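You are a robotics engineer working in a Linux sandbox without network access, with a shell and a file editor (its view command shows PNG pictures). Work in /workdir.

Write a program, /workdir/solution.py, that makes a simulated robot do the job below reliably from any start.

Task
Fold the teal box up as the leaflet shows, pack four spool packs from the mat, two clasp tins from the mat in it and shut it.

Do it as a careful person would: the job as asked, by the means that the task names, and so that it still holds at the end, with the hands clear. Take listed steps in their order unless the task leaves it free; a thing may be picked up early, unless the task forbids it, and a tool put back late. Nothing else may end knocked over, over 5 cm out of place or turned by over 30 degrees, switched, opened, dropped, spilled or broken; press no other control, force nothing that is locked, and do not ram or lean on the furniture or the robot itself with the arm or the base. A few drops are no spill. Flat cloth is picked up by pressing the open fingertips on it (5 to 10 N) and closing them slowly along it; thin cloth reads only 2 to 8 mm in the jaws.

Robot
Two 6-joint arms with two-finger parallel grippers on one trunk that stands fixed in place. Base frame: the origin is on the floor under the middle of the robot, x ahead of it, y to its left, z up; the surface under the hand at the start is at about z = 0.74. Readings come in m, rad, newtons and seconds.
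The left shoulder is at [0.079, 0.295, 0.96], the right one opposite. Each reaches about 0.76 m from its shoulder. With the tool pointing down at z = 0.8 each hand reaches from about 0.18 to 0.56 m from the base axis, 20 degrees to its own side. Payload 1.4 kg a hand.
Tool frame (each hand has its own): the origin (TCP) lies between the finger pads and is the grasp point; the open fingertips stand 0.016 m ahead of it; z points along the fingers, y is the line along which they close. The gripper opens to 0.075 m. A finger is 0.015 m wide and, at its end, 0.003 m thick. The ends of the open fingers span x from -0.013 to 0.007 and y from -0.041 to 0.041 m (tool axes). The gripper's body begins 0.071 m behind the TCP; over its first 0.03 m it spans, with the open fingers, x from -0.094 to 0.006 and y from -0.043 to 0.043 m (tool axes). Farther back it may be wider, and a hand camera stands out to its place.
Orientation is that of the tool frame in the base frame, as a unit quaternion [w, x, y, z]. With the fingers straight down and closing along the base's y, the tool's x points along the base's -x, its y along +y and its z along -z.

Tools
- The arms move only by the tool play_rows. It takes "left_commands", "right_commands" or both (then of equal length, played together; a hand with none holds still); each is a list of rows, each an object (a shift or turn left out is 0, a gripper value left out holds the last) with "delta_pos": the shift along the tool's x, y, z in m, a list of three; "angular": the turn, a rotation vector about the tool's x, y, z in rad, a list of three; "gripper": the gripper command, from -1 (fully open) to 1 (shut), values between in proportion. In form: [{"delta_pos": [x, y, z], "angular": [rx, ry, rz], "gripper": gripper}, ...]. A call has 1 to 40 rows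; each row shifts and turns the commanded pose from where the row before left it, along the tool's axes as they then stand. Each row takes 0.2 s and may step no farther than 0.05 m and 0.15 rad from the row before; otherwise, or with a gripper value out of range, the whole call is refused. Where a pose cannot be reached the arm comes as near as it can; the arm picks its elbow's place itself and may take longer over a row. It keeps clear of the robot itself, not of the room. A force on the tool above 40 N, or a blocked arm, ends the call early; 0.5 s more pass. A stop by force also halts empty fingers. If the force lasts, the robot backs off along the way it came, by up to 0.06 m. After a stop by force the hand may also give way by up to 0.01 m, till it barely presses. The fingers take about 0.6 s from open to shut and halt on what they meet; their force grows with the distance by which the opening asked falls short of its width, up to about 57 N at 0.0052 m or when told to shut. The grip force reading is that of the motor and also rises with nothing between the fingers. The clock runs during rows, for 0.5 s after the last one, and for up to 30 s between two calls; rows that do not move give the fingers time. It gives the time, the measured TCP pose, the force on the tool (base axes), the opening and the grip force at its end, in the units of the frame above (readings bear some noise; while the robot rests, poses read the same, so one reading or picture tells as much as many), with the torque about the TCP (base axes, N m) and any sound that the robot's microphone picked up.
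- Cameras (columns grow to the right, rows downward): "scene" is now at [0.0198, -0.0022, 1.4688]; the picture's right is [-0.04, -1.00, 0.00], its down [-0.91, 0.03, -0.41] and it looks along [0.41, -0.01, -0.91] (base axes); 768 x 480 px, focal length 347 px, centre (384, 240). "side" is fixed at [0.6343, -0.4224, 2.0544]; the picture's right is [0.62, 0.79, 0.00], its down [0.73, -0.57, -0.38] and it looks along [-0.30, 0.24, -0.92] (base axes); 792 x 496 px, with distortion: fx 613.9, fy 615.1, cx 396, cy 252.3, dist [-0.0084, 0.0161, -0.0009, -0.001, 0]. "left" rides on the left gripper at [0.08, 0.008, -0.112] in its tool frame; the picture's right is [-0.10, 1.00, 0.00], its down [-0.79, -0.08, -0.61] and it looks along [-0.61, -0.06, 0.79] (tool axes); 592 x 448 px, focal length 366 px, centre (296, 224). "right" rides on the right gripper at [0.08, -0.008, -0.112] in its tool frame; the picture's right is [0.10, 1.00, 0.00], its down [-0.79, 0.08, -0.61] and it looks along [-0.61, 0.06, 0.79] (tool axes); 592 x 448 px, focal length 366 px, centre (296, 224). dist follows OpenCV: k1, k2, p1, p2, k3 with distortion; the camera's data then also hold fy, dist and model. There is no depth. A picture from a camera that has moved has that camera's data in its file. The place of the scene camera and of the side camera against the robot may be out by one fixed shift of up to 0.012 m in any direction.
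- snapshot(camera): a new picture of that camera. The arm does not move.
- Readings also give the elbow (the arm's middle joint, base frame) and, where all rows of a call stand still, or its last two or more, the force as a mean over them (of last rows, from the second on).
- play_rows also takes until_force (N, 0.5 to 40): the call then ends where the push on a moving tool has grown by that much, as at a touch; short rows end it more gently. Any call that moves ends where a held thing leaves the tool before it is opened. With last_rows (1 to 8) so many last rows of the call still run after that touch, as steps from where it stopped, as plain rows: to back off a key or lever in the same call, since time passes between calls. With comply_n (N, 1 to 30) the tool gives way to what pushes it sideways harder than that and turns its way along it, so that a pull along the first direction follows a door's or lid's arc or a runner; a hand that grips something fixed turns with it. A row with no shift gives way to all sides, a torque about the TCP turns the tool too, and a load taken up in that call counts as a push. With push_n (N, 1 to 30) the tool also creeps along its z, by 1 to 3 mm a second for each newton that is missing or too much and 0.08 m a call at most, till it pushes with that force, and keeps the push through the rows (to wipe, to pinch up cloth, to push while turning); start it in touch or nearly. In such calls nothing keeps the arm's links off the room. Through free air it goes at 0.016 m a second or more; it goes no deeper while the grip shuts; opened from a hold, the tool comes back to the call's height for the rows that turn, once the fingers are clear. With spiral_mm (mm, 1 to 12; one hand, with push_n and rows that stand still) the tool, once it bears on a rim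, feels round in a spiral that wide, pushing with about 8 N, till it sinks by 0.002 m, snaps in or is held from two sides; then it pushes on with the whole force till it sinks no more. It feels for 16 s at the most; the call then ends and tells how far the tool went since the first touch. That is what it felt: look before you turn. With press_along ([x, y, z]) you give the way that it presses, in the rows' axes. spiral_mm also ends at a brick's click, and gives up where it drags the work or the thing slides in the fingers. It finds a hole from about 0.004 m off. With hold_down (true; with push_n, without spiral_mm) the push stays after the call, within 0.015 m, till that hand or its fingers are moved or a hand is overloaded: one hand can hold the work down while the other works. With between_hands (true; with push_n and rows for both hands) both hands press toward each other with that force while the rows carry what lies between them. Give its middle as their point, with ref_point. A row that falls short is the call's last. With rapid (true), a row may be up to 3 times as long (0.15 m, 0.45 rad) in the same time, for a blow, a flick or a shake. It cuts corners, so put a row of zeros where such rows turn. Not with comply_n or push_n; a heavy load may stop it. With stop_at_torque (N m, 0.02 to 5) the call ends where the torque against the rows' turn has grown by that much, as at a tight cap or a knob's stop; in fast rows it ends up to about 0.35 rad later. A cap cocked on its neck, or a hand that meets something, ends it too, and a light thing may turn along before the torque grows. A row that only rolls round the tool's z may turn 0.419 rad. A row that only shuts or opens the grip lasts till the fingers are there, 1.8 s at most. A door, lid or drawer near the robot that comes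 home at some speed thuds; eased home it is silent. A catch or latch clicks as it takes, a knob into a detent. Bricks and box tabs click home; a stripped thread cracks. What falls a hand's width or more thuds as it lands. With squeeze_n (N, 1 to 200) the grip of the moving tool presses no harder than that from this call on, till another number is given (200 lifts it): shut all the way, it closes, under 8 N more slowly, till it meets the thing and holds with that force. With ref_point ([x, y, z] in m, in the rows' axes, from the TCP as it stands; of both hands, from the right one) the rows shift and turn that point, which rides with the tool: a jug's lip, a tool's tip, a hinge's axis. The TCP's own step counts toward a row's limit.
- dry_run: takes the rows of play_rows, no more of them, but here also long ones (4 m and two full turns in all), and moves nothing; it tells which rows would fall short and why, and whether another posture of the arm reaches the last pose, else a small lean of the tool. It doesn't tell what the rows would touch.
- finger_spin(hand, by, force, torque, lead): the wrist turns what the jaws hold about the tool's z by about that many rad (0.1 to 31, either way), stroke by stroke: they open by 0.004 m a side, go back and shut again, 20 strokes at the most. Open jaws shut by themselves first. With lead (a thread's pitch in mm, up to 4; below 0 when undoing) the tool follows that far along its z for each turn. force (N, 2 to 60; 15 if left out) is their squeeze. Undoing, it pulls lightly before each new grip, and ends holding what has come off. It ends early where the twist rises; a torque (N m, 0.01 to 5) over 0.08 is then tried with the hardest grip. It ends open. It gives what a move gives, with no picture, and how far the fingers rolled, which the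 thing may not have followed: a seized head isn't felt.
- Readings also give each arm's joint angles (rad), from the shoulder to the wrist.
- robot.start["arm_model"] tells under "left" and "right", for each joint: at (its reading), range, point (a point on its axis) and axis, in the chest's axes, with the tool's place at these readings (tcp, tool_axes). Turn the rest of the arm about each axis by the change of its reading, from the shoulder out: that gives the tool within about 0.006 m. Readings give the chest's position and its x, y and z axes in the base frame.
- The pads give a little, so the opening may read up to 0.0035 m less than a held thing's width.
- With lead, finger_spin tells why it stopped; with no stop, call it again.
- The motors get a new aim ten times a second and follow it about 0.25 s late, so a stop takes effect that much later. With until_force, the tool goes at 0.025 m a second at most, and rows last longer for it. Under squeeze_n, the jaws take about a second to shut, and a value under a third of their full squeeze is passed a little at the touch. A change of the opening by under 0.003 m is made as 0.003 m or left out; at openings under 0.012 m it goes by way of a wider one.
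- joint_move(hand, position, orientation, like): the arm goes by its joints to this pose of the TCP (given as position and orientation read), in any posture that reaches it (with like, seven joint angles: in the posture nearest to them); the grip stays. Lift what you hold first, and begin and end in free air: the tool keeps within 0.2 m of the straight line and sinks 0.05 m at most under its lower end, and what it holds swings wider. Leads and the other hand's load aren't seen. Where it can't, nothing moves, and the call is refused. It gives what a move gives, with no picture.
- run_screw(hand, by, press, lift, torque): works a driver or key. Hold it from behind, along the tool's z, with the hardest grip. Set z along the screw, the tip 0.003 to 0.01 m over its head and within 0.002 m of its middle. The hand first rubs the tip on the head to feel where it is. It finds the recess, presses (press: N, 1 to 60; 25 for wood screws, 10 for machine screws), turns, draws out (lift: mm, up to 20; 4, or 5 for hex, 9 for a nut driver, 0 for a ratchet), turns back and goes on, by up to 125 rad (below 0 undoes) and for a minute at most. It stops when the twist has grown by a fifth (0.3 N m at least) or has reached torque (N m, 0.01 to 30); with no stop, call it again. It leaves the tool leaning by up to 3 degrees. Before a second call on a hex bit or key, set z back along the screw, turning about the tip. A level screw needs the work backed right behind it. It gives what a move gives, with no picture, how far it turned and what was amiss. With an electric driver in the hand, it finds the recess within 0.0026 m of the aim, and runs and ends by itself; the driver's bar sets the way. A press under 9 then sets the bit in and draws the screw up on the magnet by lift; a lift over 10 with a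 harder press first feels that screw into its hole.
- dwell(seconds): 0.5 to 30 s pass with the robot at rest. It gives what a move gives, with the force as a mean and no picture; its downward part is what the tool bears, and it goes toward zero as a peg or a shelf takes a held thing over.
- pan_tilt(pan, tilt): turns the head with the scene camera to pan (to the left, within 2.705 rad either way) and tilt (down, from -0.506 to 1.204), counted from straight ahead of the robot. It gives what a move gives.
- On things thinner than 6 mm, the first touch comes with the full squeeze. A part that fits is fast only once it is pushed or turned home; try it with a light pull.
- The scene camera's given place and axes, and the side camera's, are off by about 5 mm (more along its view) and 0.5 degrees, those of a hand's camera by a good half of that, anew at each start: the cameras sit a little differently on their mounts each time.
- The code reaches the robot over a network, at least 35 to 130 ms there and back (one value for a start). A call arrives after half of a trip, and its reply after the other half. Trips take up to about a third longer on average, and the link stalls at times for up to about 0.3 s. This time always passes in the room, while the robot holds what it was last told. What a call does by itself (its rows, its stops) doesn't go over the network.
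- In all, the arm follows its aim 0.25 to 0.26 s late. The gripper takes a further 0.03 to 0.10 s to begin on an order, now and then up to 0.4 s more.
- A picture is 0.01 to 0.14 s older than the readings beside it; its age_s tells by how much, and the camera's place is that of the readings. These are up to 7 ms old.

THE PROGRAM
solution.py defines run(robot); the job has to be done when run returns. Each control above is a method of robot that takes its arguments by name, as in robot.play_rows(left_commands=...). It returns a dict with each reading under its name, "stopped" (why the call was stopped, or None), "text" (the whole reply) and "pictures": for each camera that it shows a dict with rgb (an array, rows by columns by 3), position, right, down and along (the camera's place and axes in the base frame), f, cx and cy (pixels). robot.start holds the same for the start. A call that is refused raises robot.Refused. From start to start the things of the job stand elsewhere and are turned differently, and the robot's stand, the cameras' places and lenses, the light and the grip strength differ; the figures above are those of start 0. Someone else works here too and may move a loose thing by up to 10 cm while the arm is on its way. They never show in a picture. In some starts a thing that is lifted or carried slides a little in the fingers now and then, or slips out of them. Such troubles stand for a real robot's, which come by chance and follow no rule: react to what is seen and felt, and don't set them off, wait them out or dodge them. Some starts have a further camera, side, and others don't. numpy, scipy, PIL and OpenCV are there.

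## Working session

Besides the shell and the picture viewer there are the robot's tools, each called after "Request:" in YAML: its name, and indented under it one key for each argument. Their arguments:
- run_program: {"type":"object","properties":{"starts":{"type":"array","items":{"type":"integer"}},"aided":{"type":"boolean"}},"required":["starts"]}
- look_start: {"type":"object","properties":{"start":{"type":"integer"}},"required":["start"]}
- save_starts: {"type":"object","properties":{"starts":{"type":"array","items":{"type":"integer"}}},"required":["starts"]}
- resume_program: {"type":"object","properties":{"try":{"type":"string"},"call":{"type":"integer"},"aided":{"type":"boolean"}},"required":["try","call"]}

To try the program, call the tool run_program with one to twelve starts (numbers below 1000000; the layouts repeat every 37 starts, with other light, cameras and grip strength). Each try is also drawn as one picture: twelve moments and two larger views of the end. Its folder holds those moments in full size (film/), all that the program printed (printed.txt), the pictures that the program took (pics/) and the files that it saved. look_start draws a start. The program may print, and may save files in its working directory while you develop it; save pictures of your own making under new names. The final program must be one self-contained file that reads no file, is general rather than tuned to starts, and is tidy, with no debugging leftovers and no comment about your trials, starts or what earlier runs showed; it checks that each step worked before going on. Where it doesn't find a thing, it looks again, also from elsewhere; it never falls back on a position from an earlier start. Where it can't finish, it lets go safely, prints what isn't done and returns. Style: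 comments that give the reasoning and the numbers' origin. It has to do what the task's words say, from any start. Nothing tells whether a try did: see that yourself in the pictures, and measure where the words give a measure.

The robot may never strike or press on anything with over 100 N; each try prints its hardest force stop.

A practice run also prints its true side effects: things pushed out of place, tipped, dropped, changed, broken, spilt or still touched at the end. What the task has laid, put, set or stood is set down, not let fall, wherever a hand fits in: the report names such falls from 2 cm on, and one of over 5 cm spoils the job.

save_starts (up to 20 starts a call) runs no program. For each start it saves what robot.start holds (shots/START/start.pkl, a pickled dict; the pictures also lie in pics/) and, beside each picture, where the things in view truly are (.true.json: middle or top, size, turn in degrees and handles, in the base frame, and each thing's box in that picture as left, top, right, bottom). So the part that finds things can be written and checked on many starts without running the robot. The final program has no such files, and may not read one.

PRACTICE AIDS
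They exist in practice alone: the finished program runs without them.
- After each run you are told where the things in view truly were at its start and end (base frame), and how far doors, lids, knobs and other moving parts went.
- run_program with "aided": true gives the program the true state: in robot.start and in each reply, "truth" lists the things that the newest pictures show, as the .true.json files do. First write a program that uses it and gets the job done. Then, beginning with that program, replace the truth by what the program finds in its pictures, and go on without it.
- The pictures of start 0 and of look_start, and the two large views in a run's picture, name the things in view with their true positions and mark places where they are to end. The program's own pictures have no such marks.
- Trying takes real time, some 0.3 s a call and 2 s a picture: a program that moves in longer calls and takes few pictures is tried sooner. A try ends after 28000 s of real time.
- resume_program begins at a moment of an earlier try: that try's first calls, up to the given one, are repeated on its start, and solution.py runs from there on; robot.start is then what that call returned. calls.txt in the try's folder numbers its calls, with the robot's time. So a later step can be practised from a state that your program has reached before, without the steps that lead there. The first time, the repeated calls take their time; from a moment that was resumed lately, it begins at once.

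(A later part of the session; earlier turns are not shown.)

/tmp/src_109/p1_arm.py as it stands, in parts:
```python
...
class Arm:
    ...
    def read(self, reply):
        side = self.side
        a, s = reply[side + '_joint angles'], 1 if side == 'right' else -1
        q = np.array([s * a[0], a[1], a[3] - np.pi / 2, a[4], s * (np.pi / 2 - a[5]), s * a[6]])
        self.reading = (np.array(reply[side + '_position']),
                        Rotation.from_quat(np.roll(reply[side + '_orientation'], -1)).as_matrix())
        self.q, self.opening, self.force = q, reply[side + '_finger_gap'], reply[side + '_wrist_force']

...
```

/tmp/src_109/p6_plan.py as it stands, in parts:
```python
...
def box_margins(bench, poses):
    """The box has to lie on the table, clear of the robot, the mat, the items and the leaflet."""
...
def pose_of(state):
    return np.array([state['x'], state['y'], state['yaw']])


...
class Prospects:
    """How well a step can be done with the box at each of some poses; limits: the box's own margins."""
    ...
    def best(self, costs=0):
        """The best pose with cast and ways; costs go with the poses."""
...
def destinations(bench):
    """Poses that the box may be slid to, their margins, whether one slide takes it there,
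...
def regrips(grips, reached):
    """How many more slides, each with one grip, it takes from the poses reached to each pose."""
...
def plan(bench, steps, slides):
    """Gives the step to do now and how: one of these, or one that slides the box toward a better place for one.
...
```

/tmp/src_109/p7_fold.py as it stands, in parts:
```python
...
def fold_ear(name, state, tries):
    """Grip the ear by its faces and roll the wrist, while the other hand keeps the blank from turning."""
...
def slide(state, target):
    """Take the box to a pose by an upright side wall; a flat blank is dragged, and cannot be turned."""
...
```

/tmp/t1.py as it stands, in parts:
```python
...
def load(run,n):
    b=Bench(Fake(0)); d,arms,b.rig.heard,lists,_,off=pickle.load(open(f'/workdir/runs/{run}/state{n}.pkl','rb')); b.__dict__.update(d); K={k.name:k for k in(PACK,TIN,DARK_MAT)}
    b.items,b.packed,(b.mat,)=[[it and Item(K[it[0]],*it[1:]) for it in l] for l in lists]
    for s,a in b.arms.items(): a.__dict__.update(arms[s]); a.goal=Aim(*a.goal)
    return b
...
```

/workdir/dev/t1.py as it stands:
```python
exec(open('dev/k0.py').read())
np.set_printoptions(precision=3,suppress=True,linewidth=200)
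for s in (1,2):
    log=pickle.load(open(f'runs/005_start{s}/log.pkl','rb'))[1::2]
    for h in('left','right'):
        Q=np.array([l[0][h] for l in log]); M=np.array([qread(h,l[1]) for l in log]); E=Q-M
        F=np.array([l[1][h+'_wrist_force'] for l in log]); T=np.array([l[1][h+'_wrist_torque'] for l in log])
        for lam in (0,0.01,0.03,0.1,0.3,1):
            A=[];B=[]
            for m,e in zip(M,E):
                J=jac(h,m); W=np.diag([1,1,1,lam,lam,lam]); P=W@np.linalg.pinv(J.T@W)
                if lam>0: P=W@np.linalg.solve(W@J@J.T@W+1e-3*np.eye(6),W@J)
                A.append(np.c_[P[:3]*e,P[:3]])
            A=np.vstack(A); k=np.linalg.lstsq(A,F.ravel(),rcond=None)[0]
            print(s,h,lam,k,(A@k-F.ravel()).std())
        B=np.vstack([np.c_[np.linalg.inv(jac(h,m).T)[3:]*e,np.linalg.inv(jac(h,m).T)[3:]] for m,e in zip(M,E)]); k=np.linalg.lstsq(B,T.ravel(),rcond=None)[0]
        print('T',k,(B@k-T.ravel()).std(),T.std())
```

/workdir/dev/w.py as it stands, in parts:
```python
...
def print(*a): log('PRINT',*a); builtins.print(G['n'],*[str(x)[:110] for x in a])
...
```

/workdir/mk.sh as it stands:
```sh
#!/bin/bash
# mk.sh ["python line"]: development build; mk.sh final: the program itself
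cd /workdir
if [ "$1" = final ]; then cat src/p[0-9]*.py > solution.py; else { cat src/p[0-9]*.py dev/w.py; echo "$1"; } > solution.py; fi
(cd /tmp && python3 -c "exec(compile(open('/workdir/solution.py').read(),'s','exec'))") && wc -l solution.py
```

```bash
cd /workdir && cat src/p6_plan.py src/p9_main.py
```

```text
# ------------------------------------------------------------------- planning

# A step is a stroke for one or two hands, written in the box's frame. ways lists for each hand how
# it may stand to the work, casts which arms may take the parts, leaves the state it is to leave.
Step = namedtuple('Step', 'name stroke ways casts leaves')
# cost: how much less a way is liked; flip: which way along a hinge the camera points;
# leaves: what comes out otherwise than the step says.
Way = namedtuple('Way', 'cost flip lean spot leaves', defaults=(1, 0, None, {}))
Choice = namedtuple('Choice', 'score margin pose cast ways')
EITHER_HAND, EITHER_WAY_ROUND = [('right',), ('left',)], [('right', 'left'), ('left', 'right')]


class Understudy:
    """Stands in for a hand while a stroke is planned: it notes each aim and always gets there."""

    def __init__(self, way, cast, script):
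        self.way, self.cast, self.script, self.aim = way, cast, script, None

    def come(self, aim):
        self.go([aim])

    def go(self, aims, partner=None, **_):
        if partner:
            self.cast[self is self.cast[0]].go([partner])
        for aim in aims:
            self.aim = aim._replace(gap=self.aim.gap) if aim.gap is None else aim
            self.script.append([hand.aim for hand in self.cast])

    def leave(self):
        self.aim = None

    def pose(self):
        return self.aim

    def load(self):
        return 0

    def relax(self):
        pass

    def clicks(self):
        return 2


class Hand:
    """A hand at work on the box; its aims and poses are in the box's frame."""

    def __init__(self, bench, side, way, cast, wary):
        self.bench, self.arm, self.way, self.cast, self.wary = bench, bench.arms[side], way, cast, wary
        self.frame, self.aim, self.worked = frame_of(bench.box), None, False

    def come(self, aim):
        self.bench.travel(self.arm.side, self.arm.solve(self.frame.outward(aim)), aim.gap)
        self.bench.rig.sync(self.arm.side)
        first, self.aim = not any(hand.aim for hand in self.cast), aim
        if first and self.wary and self.bench.box_shift() > 0.012:
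            raise Setback('the box seems to have been moved')

    def go(self, aims, partner=None, **options):
        """partner: an aim for the other hand, reached at the same time."""
        self.worked = True
        moves = {self: aims, self.cast[self is self.cast[0]]: [partner]} if partner else {self: aims}
        self.bench.rig.go({hand.arm.side: [self.frame.outward(aim) for aim in own] for hand, own in moves.items()},
                          **options)
        for hand, own in moves.items():
            hand.aim = own[-1]

    def leave(self):
        self.bench.travel(self.arm.side, PARKED[self.arm.side])
        self.aim = None

    def pose(self):
        return self.frame.inward(self.arm.pose())

    def load(self):
        """The upward force as read, with the joints' friction."""
        return self.arm.force[2]

    def relax(self):
        """End a squeeze: the next opening counts from where the jaws are."""
        self.arm.gap = self.arm.opening

    def clicks(self):
        return self.bench.rig.heard.count('click')


def rehearse(stroke, ways):
    """The stroke as a list of moments, each with the aim of every hand (None while it is parked)."""
    cast, script = [], []
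    cast += [Understudy(way, cast, script) for way in ways]
    stroke(*cast)
    return script


def key_moments(script):
    def differ(a, b):
        if a is None or b is None:
            return a is not b
        return np.linalg.norm(a.p - b.p) > 0.012 or abs(a.R - b.R).max() > 0.1 or abs(a.push - b.push).max() > 4

    keys = [0]
    for k, moment in enumerate(script):
        if any(map(differ, moment, script[keys[-1]])):
            keys.append(k)
    return keys


def placed(points, poses):
    """Points of the box's frame in the base frame, for an array of box poses (x, y, yaw)."""
    turns = Rotation.from_rotvec(np.radians(poses[:, 2:]) * UP).as_matrix()
    return np.c_[poses[:, :2], np.full(len(poses), TABLE)][:, None] + points @ turns.transpose(0, 2, 1), turns


# A margin of 1 is ample: 0.12 rad to the joints' limits, 0.015 m of room, 0.02 m to the table's edge.

def rate_hand(bench, arm, aims, poses):
    """For each pose of the box: the hand's margin, and a cost if its springs are too soft for a push."""
    aims = list({id(aim): aim for aim in aims if aim}.values())
    p, turns = placed(np.array([aim.p for aim in aims]), poses)
    q = arm.rough(p, turns[:, None] @ np.array([aim.R for aim in aims]))
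    margins, costs = joint_slack(q).min(axis=1) / 0.12, np.zeros(len(poses))
    within = margins > 0
    if within.any():
        hulls = np.array([hull(aim.gap) for aim in aims])
        balls = placed(np.vstack([aim.p + own[:, :3] @ aim.R.T for aim, own in zip(aims, hulls)]), poses[within])[0]
        room = (bench.room(balls) - hulls[..., 3].ravel()).min(axis=1)
        margins[within] = np.minimum(margins[within], room / 0.015)
        # A hand that touches down or presses needs the table under it, for a hard push under each fingertip.
        feet = [tip for aim in aims for s in ((-0.5, 0.5) if aim.push[2] < -6 else (0,))
                for tip in [aim.p + aim.R[:, 1] * aim.gap * s] if tip[2] < 0.005 or aim.push[2] < -2.5]
        if feet:
            footing = bench.footing(placed(np.array(feet), poses[within])[0]).min(axis=1)
            margins[within] = np.minimum(margins[within], footing / 0.02)
    within, hard = margins > 0, [k for k, aim in enumerate(aims) if np.linalg.norm(aim.push[:3]) > 2]
    if within.any():
        q = q[within]
        if hard:
            pushes = np.array([aims[k].push for k in hard]).reshape(-1, 3) @ turns[within].transpose(0, 2, 1)
            windup, share = strain(arm.side, q[:, hard] + arm.errors[:6], pushes.reshape(-1, len(hard), 6))
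            costs[within] = np.clip(1.5 * (share.max(axis=1) - 0.9), 0, 0.8)
            q[:, hard] += windup
        margins[within] = np.minimum(margins[within], body_room(arm.side, q, hulls).min(axis=1) / 0.01)
    return margins, costs


def box_margins(bench, poses):
    """The box has to lie on the table, clear of the robot, the mat, the items and the leaflet."""
    points = box_points(bench.box)
    corners = cv2.convexHull(points[:, :2].astype(np.float32))[:, 0]
    rim = surface_grid(corners, 0.03)
    rim = placed(rim[[cv2.pointPolygonTest(corners, p[:2].tolist(), True) < 0.002 for p in rim]], poses)[0]
    weight = placed(points.mean(axis=0)[None], poses)[0][:, 0]
    # Its walls are too high to pass under the robot's platform, whose place in the pictures may be 0.012 out.
    room = np.min([bench.room(rim), bench.from_mat(rim), rim[..., 0] - BODY_FRONT - 0.008], axis=0)
    return np.minimum(room.min(axis=1) / 0.015, (weight[:, 0] - bench.edge - 0.035) / 0.02)


def arms_margin(one, other):
    """Of two arms' balls at the same moments; the robot keeps their commanded poses apart."""
    return min([apart(a, b) for own, others in zip(one, other) if own and others for a, b in zip(own, others)],
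               default=1) / 0.02


def worth(margin):
    return np.minimum(margin, 1) + 0.15 * np.clip(margin - 1, 0, 1)


def pose_of(state):
    return np.array([state['x'], state['y'], state['yaw']])


def remoteness(poses, pose):
    """A degree of turn counts like 0.003 m."""
    return np.linalg.norm((poses - pose) * (1, 1, 0.003), axis=-1)


class Prospects:
    """How well a step can be done with the box at each of some poses; limits: the box's own margins."""

    def __init__(self, bench, step, poses, limits=9):
        self.bench, self.step, self.poses = bench, step, poses
        usual = [ways[0] for ways in step.ways]
        keys = key_moments(rehearse(step.stroke, usual))
        self.parts = [[[script[k][role] for k in keys] for way in ways
                       for script in [rehearse(step.stroke, usual[:role] + [way] + usual[role + 1:])]]
                      for role, ways in enumerate(step.ways)]
        # ratings[cast][role][way] holds margins and costs; bounds leave out that the arms may be in each other's way.
        self.ratings, self.bounds = [[] for _ in step.casts], np.full((len(step.casts), len(poses)), np.inf)
        for cast, ratings, bound in zip(step.casts, self.ratings, self.bounds):
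            for side, ways, part in zip(cast, step.ways, self.parts):
                rating, useful = np.zeros((len(ways), 2, len(poses))), bound > -1
                for way, aims, own in zip(ways, part, rating) if useful.any() else ():
                    own[:, useful] = rate_hand(bench, bench.arms[side], aims, poses[useful])
                    own[0] = np.minimum(own[0], limits)
                    own[1] += way.cost + self.grudge(side, way) * (not ratings)
                ratings.append(rating)
                merits = np.where(rating[:, 0] > 0, worth(rating[:, 0]) - rating[:, 1], -np.inf)
                bound[:] = np.minimum(bound, merits.max(axis=0))

    def grudge(self, side, way):
        """Where the step has failed, it is better done another way, and in the end somewhere else."""
        return sum((remoteness(self.poses, miss.pose) < 0.05)
                   * (0.3 if (miss.cast[0], miss.ways[0].flip) == (side, way.flip) else 0.1)
                   for name, miss in self.bench.misses if name == self.step.name)

    def bodies(self, side, aims, pose):
        """The arm's balls at each moment, as commanded and as it truly stands."""
        arm, frame, found = self.bench.arms[side], Frame(*pose), {None: None}
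        for aim in aims:
            if aim and id(aim) not in found:
                p, R, gap, push = frame.outward(aim)
                q = arm.rough(p, R)
                found[id(aim)] = [arm_balls(side, q + off, gap) for off in (strain(side, q, push)[0], arm.errors[:6])]
        return [found[aim and id(aim)] for aim in aims]

    def best(self, costs=0):
        """The best pose with cast and ways; costs go with the poses."""
        step, bounds = self.step, self.bounds - costs
        best = Choice(-np.inf, -9, None, None, None)
        for flat in np.argsort(-bounds.ravel())[:60]:
            c, n = divmod(flat, len(self.poses))
            if bounds[c, n] <= best.score + 0.02:
                break
            cast, pose = step.casts[c], self.poses[n]
            ranked = [sorted(((margin, cost, w) for w, (margin, cost) in enumerate(rating[..., n]) if margin > 0),
                             key=lambda pick: pick[1] - worth(pick[0]))[:count]
                      for rating, count in zip(self.ratings[c], (3, 24))]
            bodies = [{w: self.bodies(side, part[w], pose) for *_, w in own}
                      for side, part, own in zip(cast, self.parts, ranked) if len(cast) > 1]
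            for margins, own_costs, chosen in (zip(*picks) for picks in product(*ranked)):
                margin, cost = min(margins), sum(own_costs) + self.bounds[c, n] - bounds[c, n]
                if bodies and worth(margin) - cost > best.score:
                    margin = min(margin, arms_margin(*(own[w] for own, w in zip(bodies, chosen))))
                if margin > 0 and worth(margin) - cost > best.score:
                    best = Choice(worth(margin) - cost, margin, pose, cast, [own[w] for own, w in zip(step.ways, chosen)])
        return best


def destinations(bench):
    """Poses that the box may be slid to, their margins, whether one slide takes it there,
    and which grips on the box can be held at which of them."""
    here = pose_of(bench.box)
    mover = slide(bench.box, here)
    yaws = np.arange(-64, 65, 8) if mover.name == 'carry' else here[2:]
    poses = np.vstack([here, *product(np.arange(bench.edge + 0.05, 0.6, 0.015), np.arange(-0.44, 0.03, 0.025), yaws)])
    room = box_margins(bench, poses)
    kept = np.r_[True, room[1:] > 0.3]
    poses, room = poses[kept], room[kept]
    # The way there has to be clear, and one grip has to reach both its ends.
    passing = np.min([box_margins(bench, here + (poses - here) * k) for k in (0.3, 0.6)], axis=0)
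    grips = np.array([rate_hand(bench, bench.arms[side], [aim for aim, in rehearse(mover.stroke, [way])], poses)[0]
                      for side in SIDES for way in mover.ways[0]])
    direct = (grips[grips[:, 0] > 0.1] > 0.25).any(axis=0) & (passing > min(room[0], 0.2) - 0.1)
    return poses[1:], room[1:], direct[1:], grips[:, 1:] > 0.4


def regrips(grips, reached):
    """How many more slides, each with one grip, it takes from the poses reached to each pose."""
    counts = np.where(reached, 0, 9)
    for count in (1, 2):
        reached = grips[grips[:, reached].any(axis=1)].any(axis=0)
        counts = np.minimum(counts, np.where(reached, count, 9))
    return counts


def plan(bench, steps, slides):
    """Gives the step to do now and how: one of these, or one that slides the box toward a better place for one.

    slides: how many have just been made in a row; with each, staying is liked better.
    """
    here = pose_of(bench.box)
    staying = sorted(((step, Prospects(bench, step, here[None]).best()) for step in steps),
                     key=lambda pair: -pair[1].score)
    best = staying[0][1]
    if best.score > 0.55 - 0.15 * slides or slides > 7 or not slide(bench.box, here).ways[0]:
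        return staying[0]
    poses, room, direct, grips = destinations(bench)
    for step, _ in staying if direct.any() else ():
        prospects = Prospects(bench, step, poses, room + 0.3)
        costs = 0.25 + 0.6 * remoteness(poses, here) + 0.2 * regrips(grips, direct) + abs(poses[:, 2]) / 800
        # A place that serves other steps as well saves a slide.
        good = np.argsort(costs - prospects.bounds.max(axis=0))[:200]
        for other in steps:
            if other is not step:
                costs[good] -= 0.1 * np.clip(Prospects(bench, other, poses[good]).bounds.max(axis=0) / 0.7, 0, 1)
        best = max(best, prospects.best(costs + 0.05 * slides), key=lambda choice: choice.score)
        if best.score > 0.45:
            break
    if best is not staying[0][1]:
        rest = remoteness(poses, best.pose)
        detours = remoteness(poses, here) + 2 * rest + regrips(grips, rest == 0)
        for pose in poses[direct][np.argsort(detours[direct])[:12]]:
            mover = slide(bench.box, pose)
            choice = Prospects(bench, mover, here[None]).best()
            if choice.cast:
                return mover, choice
    return staying[0]


# -------------------------------------------------------------------- the job

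WALLS, WINGS = ([f'{end} {part}' for end in ENDS] for part in ('wall', 'wing'))
EARS = [f'{end} {which} ear' for which in ('front', 'back') for end in ENDS]


def perform(bench, step, choice, wary):
    """Do a step and look at what it left. Tells whether the stroke was begun at all."""
    cast = []
    cast += [Hand(bench, side, way, cast, wary) for side, way in zip(choice.cast, choice.ways)]
    try:
        step.stroke(*cast)
    except Setback as setback:
        print(f'{step.name}: {setback}')
        bench.back_off()
    begun = any(hand.worked for hand in cast)
    bench.look({**step.leaves, **choice.ways[0].leaves} if begun else None)
    return begun


def keep_at(bench, due, what):
    """Do the steps that due(state, tries) lists, in any order, till it lists none.

    tries counts for each step how often in a row it has been done to little avail.
    """
    tries, slides, wary = Counter(), 0, True
    for _ in range(80):
        if slides < 2:  # an angle reads a little differently at each place; the box must not go to and fro for that
            steps = due(bench.box, tries)
        if not steps:
            return
        if max(tries.values(), default=0) > 13:
            break
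        step, choice = plan(bench, steps, slides)
        if choice.cast is None:
            break
        before = bench.box
        wary = perform(bench, step, choice, wary)
        slides = slides + 1 if step not in steps else 0
        if wary and step in steps:
            gained = sum(bench.box[name] - before[name] for name, angle in step.leaves.items() if angle >= 0)
            tries[step.name] = 0 if gained > 8 and before.get(step.name, 90) < 60 else tries[step.name] + 1
            if gained < 2.5:
                bench.misses.append((step.name, choice))
    raise GiveUp(what)


def calibrate(bench):
    """Has to be done anew if the blank was moved meanwhile."""
    for arm in bench.arms.values():
        for _ in range(3):
            before = pose_of(bench.box)
            fits = bench.calibrate(arm)
            bench.look()
            if fits and remoteness(pose_of(bench.box), before) < 0.005:
                break
        else:
            raise GiveUp(f'the {arm.side} arm cannot be calibrated')


def raise_sides(bench):
    """They cannot be bent again once the ears are in, and the front only locks if they stand well."""
    keep_at(bench, lambda state, tries: [outer_panel(name, state, tries[name]) for name in WALLS
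                                         if state[name] < 83 - 2.5 * tries[name]], 'the side walls are not up')


def fold_ears(bench):
    keep_at(bench, lambda state, tries: [fold_ear(name, state, tries[name]) for name in EARS
                                         if state[name] < 82 - 3 * tries[name]], 'the ears are not folded in')


def lock_front(bench):
    def due(state, tries):
        wall, top = state['front wall'], state['wall top'] + state['inner wall']
        if wall > STANDING:  # it springs back unless a tab has caught; each of the two clicks as it does
            return [] if bench.rig.heard.count('click') >= 2 or tries['tabs'] > 5 else [seat_front(tries['tabs'])]
        if top < 20 and wall < 20:
            return [crease_wall_top(state)]
        # The tabs only sink home if the wall top has been bent to a right angle before the inner wall is.
        return [tuck_front(state) if wall > 28 and top > 51 - 1.5 * tries['front wall'] else fold_front_over(state)]

    keep_at(bench, due, 'the front wall is not locked')
    bench.fix_panels({**dict.fromkeys([*WALLS, *EARS, 'front wall'], 89.5), **TUCKED})


def crease_lid(bench):
    """The wings and the flap can only be bent while the table backs the lid. The flap comes last,
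    as a hand at work on a wing may brush it."""
    def due(state, tries):
        # Under 85 degrees a wing lands on its side wall. In the pictures both seem to lean 2.7 toward the robot.
        wings = [f'{end} wing' for end, s in ENDS.items()
                 if state[end + ' wing'] - 2.7 * s < 86.5 - max(0, tries[end + ' wing'] - 1)]
        return [outer_panel(name, state, tries[name]) for name in wings or ['flap'] * bool(state['flap'] < 52)]

    keep_at(bench, due, 'the wings and the flap are not folded')
    bench.fix_panels(dict.fromkeys(WINGS, 89))


def raise_back(bench):
    def due(state, tries):
        if state['back wall'] + state['lid'] > 25:
            return []
        return [raise_back_wall(state) if state['flap'] > 45 else outer_panel('flap', state, tries['flap'])]

    keep_at(bench, due, 'the back wall is not up')


def arrived(bench, view, place, laid):
    """An item is seen on its place, or it was laid there, out of sight, and shows nowhere else."""
    kind = place.kind
    own = [item for item in bench.items if item.kind is kind]
    plain = sum(pinpoint(view, item, 0.004)[1] > 1.5 * kind.least for item in own)
    due = sum(other.kind is kind for other in PLACES) - sum(other.kind is kind for other in bench.packed)
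    return any(distance(bench.in_box(item), place) < 0.015 for item in own) or laid and plain < due


def pack(bench):
    wary, slides = True, 0
    for _ in range(40):
        if len(bench.packed) == len(PLACES):
            return
        step, choice = plan(bench, [loading()], slides)
        if choice.cast is None:
            break
        slides = 0 if step.name == 'packing' else slides + 1
        if slides:
            perform(bench, step, choice, False)
            continue
        transfer = Packer(bench).next_transfer()
        if transfer is None:
            bench.misses += [(step.name, choice)] * 3
            bench.look()
            continue
        place, laid = bench.in_box(transfer.end.item), True
        try:
            move_item(bench, transfer, wary)
        except Setback as setback:
            print(f'{place.kind.name}: {setback}')
            bench.back_off(0.02)
            bench.misses.append(('transfer', transfer))
            laid = False
        view = bench.look()
        wary = all(distance(item, transfer.start.item) > 0.005 for item in bench.items)
        if place.foot == BOARD and arrived(bench, view, place, laid):
            bench.packed.append(place)
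            bench.find_items(view)
    raise GiveUp(f'only {len(bench.packed)} of the {len(PLACES)} items are packed')


def shut(bench):
    def due(state, tries):
        # The flap's edge meets the front wall at 165 degrees; beyond that it is inside.
        angle = state['back wall'] + state['lid']
        return [shut_lid(state, bench.packed)] if angle < 167 else [press_lid(state)] * bool(angle < 178 - tries['lid'])

    keep_at(bench, due, 'the lid is not shut')


STAGES = [Bench.survey, calibrate, raise_sides, fold_ears, lock_front, crease_lid, raise_back, pack, shut]


def run(robot):
    bench = Bench(robot)
    try:
        for stage in STAGES:
            stage(bench)
        print('The box is folded, packed and shut.')
    except (GiveUp, Setback, robot.Refused) as reason:
        bench.back_off()
        if bench.box:
            bench.park()
        print(f'Not done: {reason}.')
```

```bash
cd /workdir && cat /tmp/t1.py; cat dev/st.sh; grep -n "STEP\|LOOK\|Not done" runs/109_start103/log.txt | cut -c1-220 | tail -50
```

```text
import sys,re,glob
src=open('/workdir/dev/sim.py').read().split("if __name__")[0]; exec(src)
def load(run,n):
    b=Bench(Fake(0)); d,arms,b.rig.heard,lists,_,off=pickle.load(open(f'/workdir/runs/{run}/state{n}.pkl','rb')); b.__dict__.update(d); K={k.name:k for k in(PACK,TIN,DARK_MAT)}
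    b.items,b.packed,(b.mat,)=[[it and Item(K[it[0]],*it[1:]) for it in l] for l in lists]
    for s,a in b.arms.items(): a.__dict__.update(arms[s]); a.goal=Aim(*a.goal)
    return b
def before(run,n): return max(k for k in (int(re.search(r'state(\d+)',f)[1]) for f in glob.glob(f'/workdir/runs/{run}/state*')) if k<n)
#!/bin/bash
# st.sh run step nth [drop-regex]: the log of the nth step of that name
awk -v s="STEP $2" -v k=$3 'index($0,"STEP ")==1||index($0,"ITEM ")==1{on=0} index($0,s)==1{n++; if(n==k)on=1} on' /workdir/runs/$1/log.txt | grep -v -E "^[0-9]+ [0-9]+s travel" | sed -E "s/^([0-9]+) [0-9]+s ([a-z_]+):[0-9]+<[a-zA-Z_<>]+:[0-9]+/\1 \2/; s/ stroke//; s/\| items.*//; s/ (${4:-fW|nW|ffe|nfe|fbe|nbe})=[0-9-]+//g" | cut -c1-${W:-150}
23:38 LOOK [527 -124 -11]  | err [0 0 0]  | items 6 0 ov 0.99 2s/156s
42:73 LOOK [527 -124 -11]  | err [-0 0 -0]  | items 6 0 ov 0.99 2s/263s
44:STEP drag m=0.71 s=0.47 r+1,0 [442 -215 -11] 
51:83 LOOK [451 -210 -8]  | err [-0 -1 -1]  | items 6 0 ov 0.99 7s/295s
52:STEP far wall m=0.96 s=0.10 r-1,-12 fW=16
60:94 LOOK [453 -210 -9] fW=2 | err [1 -1 -1]  | items 6 0 ov 0.99 7s/334s
61:STEP far wall m=1.61 s=0.04 r+1,30 fW=18
69:105 LOOK [451 -211 -9] fW=4 | err [1 -1 -1]  | items 6 0 ov 0.99 9s/370s
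70:STEP drag m=4.72 s=1.13 r+1,0 [442 -265 -9] 
77:115 LOOK [447 -267 -10] fW=4 | err [1 -2 -0]  | items 6 0 ov 0.99 8s/400s
78:STEP far wall m=1.36 s=0.20 r-1,-12 fW=20
86:126 LOOK [448 -267 -11] fW=4 | err [0 -1 -1]  | items 6 0 ov 0.99 8s/440s
87:STEP far wall m=1.30 s=-0.00 r+1,30 fW=20
95:137 LOOK [448 -268 -11] fW=6 | err [0 -1 -0]  | items 6 0 ov 0.99 10s/485s
96:STEP drag m=4.44 s=1.13 r+1,0 [442 -140 -11] 
103:147 LOOK [442 -147 -8] fW=6 | err [-0 -1 -0]  | items 6 0 ov 0.99 7s/520s
104:STEP far wall m=1.66 s=0.24 r-1,-12 fW=22
112:158 LOOK [442 -148 -9] fW=8 | err [-1 -1 -0]  | items 6 0 ov 0.99 9s/563s
113:STEP far wall m=1.87 s=0.08 r+1,30 fW=24
121:169 LOOK [439 -147 -9] fW=21 | err [-0 -1 -1]  | items 6 0 ov 0.99 10s/607s
122:STEP far wall m=2.04 s=0.90 r+1,30 fW=89 ffe=-8 fbe=-8
130:180 LOOK [453 -147 -9] fW=87 ffe=-15 fbe=-16 | err [-0 -1 -0] ffe=-2 fbe=-3 | items 6 0 ov 0.98 11s/663s
131:STEP carry m=2.11 s=1.08 r+1,22 [517 -215 -48] 
137:189 LOOK [512 -213 -48] fW=88 ffe=-15 fbe=-15 | err [0 -1 -1] fW=2 ffe=-2 fbe=-3 | items 6 0 ov 0.99 9s/703s
138:STEP near wall m=1.53 s=1.01 r-1,15 nW=16
146:200 LOOK [512 -215 -48] fW=87 nW=10 ffe=-15 fbe=-16 | err [0 -0 -0] ffe=-2 fbe=-3 | items 6 0 ov 0.99 10s/751s
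147:STEP near wall m=1.56 s=1.01 r-1,15 nW=26
155:211 LOOK [511 -215 -48] fW=87 nW=26 ffe=-14 fbe=-16 | err [-0 -1 -0] ffe=-2 fbe=-3 | items 6 0 ov 0.99 9s/799s
156:STEP near wall m=2.62 s=1.00 r-1,30 nW=89 nfe=-8 nbe=-8
164:222 LOOK [505 -202 -47] fW=87 nW=85 ffe=-13 nfe=-11 fbe=-16 nbe=-11 | err [1 -1 -1] fW=2 fbe=-3 | items 6 0 ov 0.98 10s/855s
166:STEP carry m=3.45 s=1.15 r-1,0 [427 -215 16] 
172:231 LOOK [426 -217 15] fW=87 nW=84 ffe=-14 nfe=-12 fbe=-15 nbe=-11 | err [1 -1 -1] fW=2 fbe=-2 | items 6 0 ov 0.98 12s/912s
173:STEP near back ear m=2.13 s=1.11 r-1,0/l+1,0 nbe=90
184:248 LOOK [427 -217 15] fW=87 nW=85 ffe=-14 nfe=-11 fbe=-15 nbe=92 | err [0 -1 -0] fW=2 ffe=-2 fbe=-2 | items 6 0 ov 0.98 14s/997s
185:STEP near front ear m=2.22 s=1.03 r-1,20/l+1,0 nfe=90
196:265 LOOK [426 -217 15] fW=86 nW=85 ffe=-15 nfe=90 fbe=-15 nbe=91 | err [-0 -1 -1] ffe=-2 fbe=-2 | items 6 0 ov 0.98 18s/1082s
197:STEP carry m=5.14 s=1.15 r-1,0 [457 -190 -16] 
203:274 LOOK [460 -193 -16] fW=87 nW=85 ffe=-15 nfe=92 fbe=-16 nbe=92 | err [1 -1 -0] fW=2 ffe=-2 fbe=-3 | items 6 0 ov 0.98 7s/1118s
204:STEP far back ear m=2.04 s=1.10 r+1,0/l+1,0 fbe=90
215:291 LOOK [460 -193 -16] fW=88 nW=85 ffe=-14 nfe=92 fbe=92 nbe=91 | err [1 -1 -0] fW=2 ffe=-2 | items 6 0 ov 0.98 11s/1178s
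216:PRINT Not done: the ears are not folded in.
217:STEPS d fW2 fW4 d fW4 fW6 d fW8 fW21 fW87 c nW10 nW26 nW85 c nbe92 nfe90 c fbe92
```

```bash
cd /workdir && cat src/p5_bench.py
```

```text
# ---------------------------------------------------------------------- bench

ORDER = [(PACK, 4), (TIN, 2)]
HEAD_PANS, HEAD_TILT = (-0.15, 0.25, -0.55), 1.08  # the first one shows the table between both shoulders
# What to expect of an arm's errors (task: 2 to 6 degrees, some mm); the shoulder always hangs a little.
USUAL_ERRORS = np.r_[0, -0.02, np.zeros(13)]
ERROR_SPREAD = np.repeat([0.06, 0.02, 0.01, 0.004], [6, 3, 3, 3])
REPEAT_SPREAD = np.repeat([0.003, 0.0009], 3)  # play and friction leave this much (rad, m) of a pose to chance


def hand_in_space(aim):
    balls = hand_balls(aim.gap)
    return aim.p + balls[:, :3] @ aim.R.T, balls[:, 3]


class Bench:
    """The table and what is on it, as the pictures have shown it, and the arms' ways over it."""

    def __init__(self, robot):
        self.robot, self.rig = robot, Rig(robot)
        self.arms = self.rig.arms
        self.eye = np.zeros(3), np.eye(3)  # the head camera's shift and turn from where it is said to be
        self.box, self.items, self.packed = None, [], []
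        self.loose = HINGED  # the panels whose angles may still change
        self.misses = []  # the steps that did not work, and how they were tried
        self.edge = self.leaflet = self.mat = self.pan = None

    # Pictures

    def picture(self, camera):
        return self.robot.snapshot(camera=camera)['pictures'][camera]

    def turn_head(self, pan):
        self.rig.take(self.robot.pan_tilt(pan=pan, tilt=HEAD_TILT))

    def head_view(self):
        view = View(self.picture('scene'))
        view.place, view.axes = view.place + self.eye[0], view.axes @ self.eye[1]
        for side, arm in self.arms.items():
            view.hide_balls(*arm_balls(side, arm.true_angles(arm.q), arm.opening))
            view.hide_balls(*hand_in_space(arm.pose()))
            view.hide_balls(np.linspace(*forward(side, arm.q)[2][1:3], 7), np.full(7, 0.045))
        return self.hide_others(view)

    def hand_view(self, arm, picture, q, shrink=1):
        view = View(picture, *arm.lens_at(q), shrink)
        p, R = arm.tips_at(q)[:2]
        outline = np.array([(-0.006, 0.006), (0.012, 0.006), (0.045, -0.075), (-0.006, -0.075)])
        for s in (-1, 1):
            view.hide_polygon(p + np.c_[np.full(4, 0.012), s * (outline[:, 0] + arm.opening / 2), outline[:, 1]] @ R.T)
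        view.known[int(0.72 * len(view.known)):] = 0  # the gripper's rail
        return self.hide_others(view)

    def hide_others(self, view):
        """The leaflet's drawings are teal too, and packed items cover the card."""
        if self.leaflet is not None:
            foot, right, left = self.leaflet
            view.hide_polygon(np.array([(foot + 0.12 * up, y, TABLE + up) for y, up in (
                (right, 0.012), (left, 0.012), (left, 0.4), (right, 0.4))]))
        if self.packed:
            view.fill_holes()
        return view

    # The first look

    def survey(self):
        self.rig.swing({side: [PARKED[side]] for side in SIDES})
        for self.pan in HEAD_PANS:
            self.turn_head(self.pan)
            view = self.head_view()
            self.box = search_box(view, dict.fromkeys(HINGED, 0), range(-180, 180, 30))
            if self.box and view.overlap(self.box)[0] > 0.8:
                break
        else:
            raise GiveUp('the flat blank is not to be seen')
        place, axes = view.place, view.axes
        view.crop_to(frame_of(self.box).place(box_points(self.box)), 8)
        fit_camera(view, self.box, (2, 2, 1, 1, 1), (0.009, 0.007))
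        self.eye = view.place - place, axes.T @ view.axes
        self.find_furniture(view)
        self.find_items(view)
        self.find_mat(view)

    def find_furniture(self, view):
        x, y = self.box['x'], self.box['y']
        # The table's edge runs along y: it is the first step in colour that most columns share.
        xs = np.arange(x - 0.05, 0.17, -0.002)
        top = cv2.GaussianBlur(view.from_above(view.rgb, xs, y + np.arange(-0.38, 0.38, 0.002)).astype(float), (0, 0), 1)
        steps = np.median(abs(top[4:] - top[:-4]).sum(axis=2), axis=1)
        self.edge = xs[3:][np.argmax(np.r_[steps, 99] > 40)]
        # The leaflet's foot is 0.033 nearer than its lowest drawings seem to lie on the table.
        count, labels, stats, _ = cv2.connectedComponentsWithStats((view.teal > 0.5).astype(np.uint8))
        areas = stats[1:, cv2.CC_STAT_AREA]
        drawings = [view.on_level(np.argwhere(labels == k + 1)[:, ::-1])
                    for k in range(count - 1) if 40 < areas[k] < areas.max() / 4]
        lowest = sorted((d for d in drawings if d[:, 0].min() > x + 0.15), key=lambda d: d[:, 0].min())[:3]
        if lowest:
            points = np.vstack(lowest)
            self.leaflet = points[:, 0].min() - 0.033, points[:, 1].min() - 0.06, points[:, 1].max() + 0.09

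    def find_mat(self, view):
        """It lies under the items, whose rows run along it."""
        if len(self.items) > 3:
            places = np.array([item[1:3] for item in self.items])
            along = np.linalg.svd(places - places.mean(axis=0))[2][0]
            mat = Item(DARK_MAT, *places.mean(axis=0), bearing(along) + 90, 0)
            self.mat = pinpoint(view, pinpoint(view, mat, 0.04)[0], 0.012)[0]

    def find_items(self, view):
        """The items that are not yet in the box."""
        far = self.leaflet[0] + 0.06 if self.leaflet else 0.8
        xs, ys = np.arange(self.edge, far, 0.004), np.arange(min(self.box['y'], 0) - 0.1, 0.45, 0.004)
        self.items, taken = [], list(map(self.on_table, self.packed))
        for kind, count in ORDER:
            count -= sum(item.kind is kind for item in self.packed)
            self.items += find(view, kind, count, xs, ys, self.foot_at, taken + self.items) if count else []

    def on_table(self, item):
        """An item of the box's frame in the base frame."""
        x, y, _ = frame_of(self.box).place((item.x, item.y, 0))
        return item._replace(x=x, y=y, yaw=item.yaw + self.box['yaw'])

    def in_box(self, item):
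        x, y, _ = frame_of(self.box).local((item.x, item.y, TABLE))
        return item._replace(x=x, y=y, yaw=item.yaw - self.box['yaw'])

    # Room

    def from_mat(self, points):
        if self.mat is None:
            return np.ones(points.shape[:-1])
        return (abs(Frame(*self.mat[1:4]).local(points)[..., :2]) - MAT_HALF).max(axis=-1)

    def from_base(self, points):
        return (abs(frame_of(self.box).local(points)[..., :2]) - (SIDE_HINGE, FRONT_HINGE)).max(axis=-1)

    def foot_at(self, x, y):
        point = np.array([x, y, TABLE])
        return MAT if self.from_mat(point) < 0 else BOARD if self.from_base(point) < 0 else 0

    def footing(self, points):
        """How far points are from leaving the bare table."""
        return np.minimum(points[..., 0] - self.edge, self.from_mat(points))

    def room(self, points, but=None):
        """Distance from the robot's body, the leaflet and the loose items."""
        (x, y, z), room = np.moveaxis(points, -1, 0), from_body(points)
        if self.leaflet:
            foot, right, left = self.leaflet
            room = np.minimum(room, np.maximum(foot + 0.12 * (z - TABLE) - x, np.maximum(right - y, y - left)))
        for item in self.items:
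            if item is not but:
                room = np.minimum(room, from_item(item, points))
        return room

    # Moving through free air

    def travel(self, side, q, gap=None, states=(), wanted=0.02):
        """Swing an arm to a posture, by way of higher ones if the straight way is not clear."""
        arm, other = self.arms[side], self.arms[SIDES[side == 'left']]
        card = cKDTree(np.vstack([frame_of(state).place(box_points(state)) for state in (self.box, *states)]))
        others = [arm_balls(other.side, posture, other.opening) for posture in (other.q_sent, other.true_angles(other.q))]
        span = max(arm.gap, gap or 0)

        def clearance(posture):
            centres, radii = hand_in_space(arm.tips_at(posture)._replace(gap=span))
            room = np.minimum(self.room(centres), np.minimum(card.query(centres)[0], centres[:, 2] - TABLE))
            return min((room - radii).min(), body_room(side, posture, hull(span)),
                       *(apart(arm_balls(side, posture, span), balls) for balls in others))

        def vias(posture):
            p, R = arm.tips_at(posture)[:2]
            inward = (SHOULDER[side] - p) * (1, 1, 0)
            higher = [arm.rough(p + UP * up + inward * back, R) for up, back in ((0.05, 0), (0.1, 0.1), (0.17, 0.2))]
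            tucked = np.r_[posture[0], -0.25, 0.05, 1.4, 0, posture[5]]
            return [[]] + [[via] for via in higher if joint_slack(via) > 0] + [[tucked]]

        def length(route):
            return np.linalg.norm(np.diff([arm.q_wanted] + route, axis=0) * (3, 3, 3, 1, 1, 0.5), axis=1).sum()

        def least(route):
            return min(clearance(between) for a, b in zip([arm.q_wanted] + route, route)
                       for between in np.linspace(a, b, int(abs(b - a).max() / 0.07) + 3)[1:])

        wanted = min(wanted, clearance(arm.q_wanted) - 0.002, clearance(q) - 0.002)
        tried = []
        for route in sorted((a + b + [q] for a, b in product(vias(arm.q_wanted), vias(q))), key=length):
            tried.append((least(route), route))
            if tried[-1][0] >= wanted:
                break
        self.rig.swing({side: max(tried, key=lambda pair: pair[0])[1]}, gap)

    def park(self, states=()):
        """The hand that is nearer to its own side goes first."""
        for side in sorted(SIDES, key=lambda side: abs(self.arms[side].q[0] - PARKED[side][0])):
            for _ in range(3):
                if abs(self.arms[side].q_wanted - PARKED[side]).max() > 0.01:
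                    try:
                        self.travel(side, PARKED[side], states=states, wanted=0.03)
                        self.rig.sync(side)
                    except Setback:
                        self.back_off()

    def back_off(self, wider=0.055):
        """After a stroke went wrong: let go, so widely that no card which springs back hooks
        on a finger, and draw the fingers out the way they point."""
        for side, arm in self.arms.items():
            p, R = arm.pose()[:2]
            if p[2] < TABLE + 0.2:
                arm.settle()
                arm.gap = arm.opening
                for aim in (Aim(p, R, min(WIDE, arm.opening + wider)), Aim(p - R[:, 2] * 0.04 + UP * 0.01, R),
                            Aim(p - R[:, 2] * 0.05 + UP * 0.06, R)):
                    try:
                        self.rig.go({side: [aim]}, squeeze_n=200)
                    except Setback:
                        continue

    # Keeping track of the box

    def look(self, expected=None):
        """Park and fit the box anew; expected: the angles that the last stroke was to leave."""
        before, self.box = self.box, {**self.box, **(expected or {})}
        moved = {name: before[name] for name in expected or () if name in self.loose}
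        self.park([before])
        for pan in (self.pan, *HEAD_PANS):
            if pan != self.pan:
                self.turn_head(pan)
            view = self.head_view()
            state = refit_box(view, self.box, moved, self.loose)
            if view.overlap(state)[0] < 0.85:
                found = search_box(view, state, state['yaw'] + np.array([-40, -20, 0, 20, 40]))
                found = refit_box(view, found or state, {name: before[name] for name in self.loose}, self.loose)
                state = min(state, found, key=lambda fit: misfit_of(view, fit))
            if pan != self.pan:
                self.turn_head(self.pan)
            share, area = view.overlap(state)
            if share > 0.7 and area > 2000:  # even when shut, the box covers three times as many pixels
                self.box = state
                self.find_items(view)
                return view
        raise GiveUp('the box is not to be seen')

    def fix_panels(self, angles):
        """These panels are done with; the others and the box's place are told better with them known."""
        self.box, self.loose = {**self.box, **angles}, [name for name in self.loose if name not in angles]

    def box_shift(self):
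        """How far the box is from where it was, seen past the arms."""
        view = self.head_view()
        view.crop_to(frame_of(self.box).place(box_points(self.box)), 48)
        found = fit_box(view, self.box, {'x': 0.03, 'y': 0.03, 'yaw': 10}, (8, 8, 8, 4, 4, 2, 2))
        return np.hypot(found['x'] - self.box['x'], found['y'] - self.box['y'])

    # Calibration

    def sighting_postures(self, arm, count):
        """Postures, as unlike as may be, from which the hand camera sees many corners of the blank."""
        chance, n = np.random.default_rng(0), 8000
        p = np.c_[chance.uniform(0.25, 0.6, n), self.box['y'] + chance.uniform(-0.3, 0.5, n),
                  TABLE + chance.uniform(0.075, 0.15, n)]
        R = (Rotation.from_rotvec(chance.uniform(-0.75, 0.75, (n, 3)) * (1, 1, 0))
             * Rotation.from_rotvec(chance.uniform(-np.pi, np.pi, (n, 1)) * UP)).as_matrix() @ upright(-X)
        q, balls = arm.rough(p, R), hand_balls(0)
        centres = p[:, None] + balls[:, :3] @ R.transpose(0, 2, 1)
        # As yet the hand may be 0.03 from where it is thought to be.
        free = (np.minimum(self.room(centres) - 0.035, centres[..., 2] - TABLE - 0.065) - balls[:, 3]).min(axis=1) > 0
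        corners = frame_of(self.box).place(np.vstack([np.pad(panel.outline[panel.cut], ((0, 0), (0, 1)))
                                                      for panel in PANELS.values()]))
        seen = (corners - (p + R @ (LENS_PLACE[arm.side] - UP * TIP))[:, None]) @ (R @ LENS_AXES[arm.side])
        across, down = (seen[..., k] / np.maximum(seen[..., 2], 0.001) for k in (0, 1))
        in_view = ((abs(across) < 0.75) & (down > -0.56) & (down < np.minimum(0.2, 0.8 * abs(across) - 0.2))
                   & (seen[..., 2] < 0.45)).sum(axis=1) * (free & (joint_slack(q) > 0.15))
        q, weights = q[in_view >= min(14, in_view.max() * 0.7)], np.array([2, 2, 2, 1, 1, 0.7])
        chosen = [q[np.linalg.norm(q[:, 4:], axis=1).argmin()]]
        while len(chosen) < count:
            chosen.append(q[cdist(q * weights, np.array(chosen) * weights).min(axis=1).argmax()])
        for k in range(1, count):  # on to the nearest each time
            chosen[k:] = sorted(chosen[k:], key=lambda posture: abs(posture - chosen[k - 1]).max())
        return chosen

    def calibrate(self, arm):
        """Fit the arm's errors to where its camera is found to be, over the flat blank."""
        def sight(q, picture, cells):
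            view = self.hand_view(arm, picture, q, shrink=2)
            view.crop_to(frame_of(self.box).place(box_points(self.box)), 40)
            spread = np.linalg.inv(fit_camera(view, self.box, cells)) + np.diag(REPEAT_SPREAD ** 2)
            return q, view.place, view.axes, np.linalg.cholesky(np.linalg.inv(spread)).T

        def misses(errors):
            return np.array([weight @ np.r_[rotvec(lens[1].T @ axes), place - lens[0]]
                             for q, place, axes, weight in sightings for lens in [arm.lens_at(q, errors)]])

        def residuals(errors):
            miss = misses(errors)
            damping = (1 + np.square(miss).sum(axis=1, keepdims=True) / 20) ** 0.35  # a bad fit counts less
            return np.r_[(miss / damping).ravel(), (errors - USUAL_ERRORS) / ERROR_SPREAD]

        def update():
            arm.errors = least_squares(residuals, arm.errors, x_scale=ERROR_SPREAD, max_nfev=15).x

        shots, sightings = [], []
        for q in self.sighting_postures(arm, 16):
            try:
                self.travel(arm.side, q, gap=0, wanted=0.045)
            except Setback:
                self.back_off()
                continue
            shots.append((arm.links(), self.picture(arm.side)))
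            sightings.append(sight(*shots[-1], (8, 8, 8, 8, 4, 4, 2)))
            update()
        if len(shots) < 10:
            return False
        sightings = [sight(*shot, (4, 2, 2, 1, 1)) for shot in shots]
        update()
        self.park()
        return np.median(np.linalg.norm(misses(arm.errors), axis=1)) < 8
```

```bash
cd /workdir && ./mk.sh "CAP=3600" >/dev/null; cat > /tmp/t20.py <<'EOF'
exec(open('/tmp/t1.py').read())
import time
b=load('109_start103',291)
print({k:round(v,3) for k,v in b.box.items()}, b.edge, b.leaflet, b.mat)
print([ (i.kind.name, round(i.x,3), round(i.y,3)) for i in b.items])
print([(n, np.round(c.pose,3), c.cast) for n,c in b.misses])
step=fold_ear('far front ear', b.box, 0)
print(len(step.ways[1]))
here=pose_of(b.box)
print(Prospects(b,step,here[None]).best()[:4])
mover=slide(b.box,here); print(mover.name,len(mover.ways[0]))
poses,room,direct,grips=destinations(b)
print(len(poses),direct.sum(), box_margins(b,here[None]))
P=Prospects(b,step,poses,room+0.3)
bd=P.bounds.max(axis=0)
for n in np.argsort(-bd)[:15]: print(np.round(poses[n],3), round(room[n],2), direct[n], np.round(P.bounds[:,n],2), regrips(grips,direct)[n])
print(P.best()[:4])
s,c=plan(b,[step],0); print(s.name,c[:4])
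EOF
python3 /tmp/t20.py
```

```text
{'front wall': 0, 'wall top': 0, 'inner wall': 0, 'back wall': 0, 'lid': 0, 'flap': 0, 'near wall': np.float64(85.453), 'near front ear': np.float64(91.934), 'near back ear': np.float64(91.053), 'near wing': 0, 'far wall': np.float64(87.753), 'far front ear': np.float64(-14.296), 'far back ear': np.float64(92.433), 'far wing': 0, 'x': np.float64(0.46), 'y': np.float64(-0.193), 'yaw': np.float64(-16.424)} 0.3774338545003552 (np.float64(0.7400435980315982), np.float64(-0.4144011908614915), np.float64(0.12761894653356948)) Item(kind=Kind(name='mat', width=np.float64(0.176), length=np.float64(0.27), height=0.005, rounding=0, feature=<function lightness at 0x7f5cdfa86b60>, high=[(np.float64(-0.091), np.float64(-0.0966), 0), (np.float64(-0.06369999999999999), np.float64(-0.138), 0), (np.float64(-0.091), np.float64(0.0), 0), (np.float64(0.0), np.float64(-0.138), 0), (np.float64(-0.091), np.float64(0.0966), 0), (np.float64(0.06369999999999999), np.float64(-0.138), 0), (np.float64(0.091), np.float64(-0.0966), 0), (np.float64(-0.06369999999999999), np.float64(0.138), 0), (np.float64(0.091), np.float64(0.0), 0), (np.float64(0.0), np.float64(0.138), 0), (np.float64(0.091), np.float64(0.0966), 0), (np.float64(0.06369999999999999), np.float64(0.138), 0), (np.float64(-0.09799999999999999), np.float64(-0.1015), 0), (np.float64(-0.0686), np.float64(-0.14500000000000002), 0), (np.float64(-0.09799999999999999), np.float64(0.0), 0), (np.float64(0.0), np.float64(-0.14500000000000002), 0), (np.float64(-0.09799999999999999), np.float64(0.1015), 0), (np.float64(0.0686), np.float64(-0.14500000000000002), 0), (np.float64(0.09799999999999999), np.float64(-0.1015), 0), (np.float64(-0.0686), np.float64(0.14500000000000002), 0), (np.float64(0.09799999999999999), np.float64(0.0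), 0), (np.float64(0.0), np.float64(0.14500000000000002), 0), (np.float64(0.09799999999999999), np.float64(0.1015), 0), (np.float64(0.0686), np.float64(0.14500000000000002), 0)], low=[(np.float64(-0.08499999999999999), np.float64(-0.0924), 0), (np.float64(-0.05949999999999999), np.float64(-0.132), 0), (np.float64(-0.08499999999999999), np.float64(0.0), 0), (np.float64(0.0), np.float64(-0.132), 0), (np.float64(-0.08499999999999999), np.float64(0.0924), 0), (np.float64(0.05949999999999999), np.float64(-0.132), 0), (np.float64(0.08499999999999999), np.float64(-0.0924), 0), (np.float64(-0.05949999999999999), np.float64(0.132), 0), (np.float64(0.08499999999999999), np.float64(0.0), 0), (np.float64(0.0), np.float64(0.132), 0), (np.float64(0.08499999999999999), np.float64(0.0924), 0), (np.float64(0.05949999999999999), np.float64(0.132), 0), (np.float64(-0.078), np.float64(-0.0875), 0), (np.float64(-0.054599999999999996), np.float64(-0.125), 0), (np.float64(-0.078), np.float64(0.0), 0), (np.float64(0.0), np.float64(-0.125), 0), (np.float64(-0.078), np.float64(0.0875), 0), (np.float64(0.054599999999999996), np.float64(-0.125), 0), (np.float64(0.078), np.float64(-0.0875), 0), (np.float64(-0.054599999999999996), np.float64(0.125), 0), (np.float64(0.078), np.float64(0.0), 0), (np.float64(0.0), np.float64(0.125), 0), (np.float64(0.078), np.float64(0.0875), 0), (np.float64(0.054599999999999996), np.float64(0.125), 0)], least=0), x=np.float64(0.5592116322781331), y=np.float64(0.20161197942340411), yaw=np.float64(75.10554909982193), foot=0)
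[('spool pack', np.float64(0.459), np.float64(0.174)), ('spool pack', np.float64(0.483), np.float64(0.266)), ('spool pack', np.float64(0.569), np.float64(0.246)), ('spool pack', np.float64(0.546), np.float64(0.153)), ('clasp tin', np.float64(0.655), np.float64(0.224)), ('clasp tin', np.float64(0.631), np.float64(0.133))]
[]
80
(-inf, -9, None, None)
carry 24
1449 1336 [1.614]
[ 0.457 -0.265 24.   ] 3.25 True [ 1.1 -inf] 0
[ 0.442 -0.29  24.   ] 2.82 True [ 1.1 -inf] 0
[ 0.442 -0.24  24.   ] 2.82 True [ 1.1 -inf] 0
[ 0.442 -0.265 24.   ] 2.82 True [ 1.1 -inf] 0
[ 0.457 -0.24  32.   ] 1.31 True [1.07 -inf] 0
[ 0.427 -0.265 16.   ] 1.67 True [1.06 -inf] 0
[ 0.457 -0.29  32.   ] 2.29 True [1.05 -inf] 0
[ 0.457 -0.315 32.   ] 2.68 True [1.05 -inf] 0
[ 0.442 -0.265 16.   ] 2.42 True [1.05 -inf] 0
[ 0.427 -0.215 24.   ] 2.07 True [1.05 -inf] 0
[ 0.427 -0.24  24.   ] 2.07 True [1.05 -inf] 0
[ 0.457 -0.29  24.   ] 3.57 True [1.05 -inf] 0
[ 0.457 -0.265 32.   ] 1.31 True [1.04 -inf] 0
[ 0.472 -0.29  32.   ] 1.29 True [1.04 -inf] 0
[ 0.427 -0.29  16.   ] 1.67 True [1.03 -inf] 0
(-inf, -9, None, None)
far front ear (-inf, -9, None, None)
```

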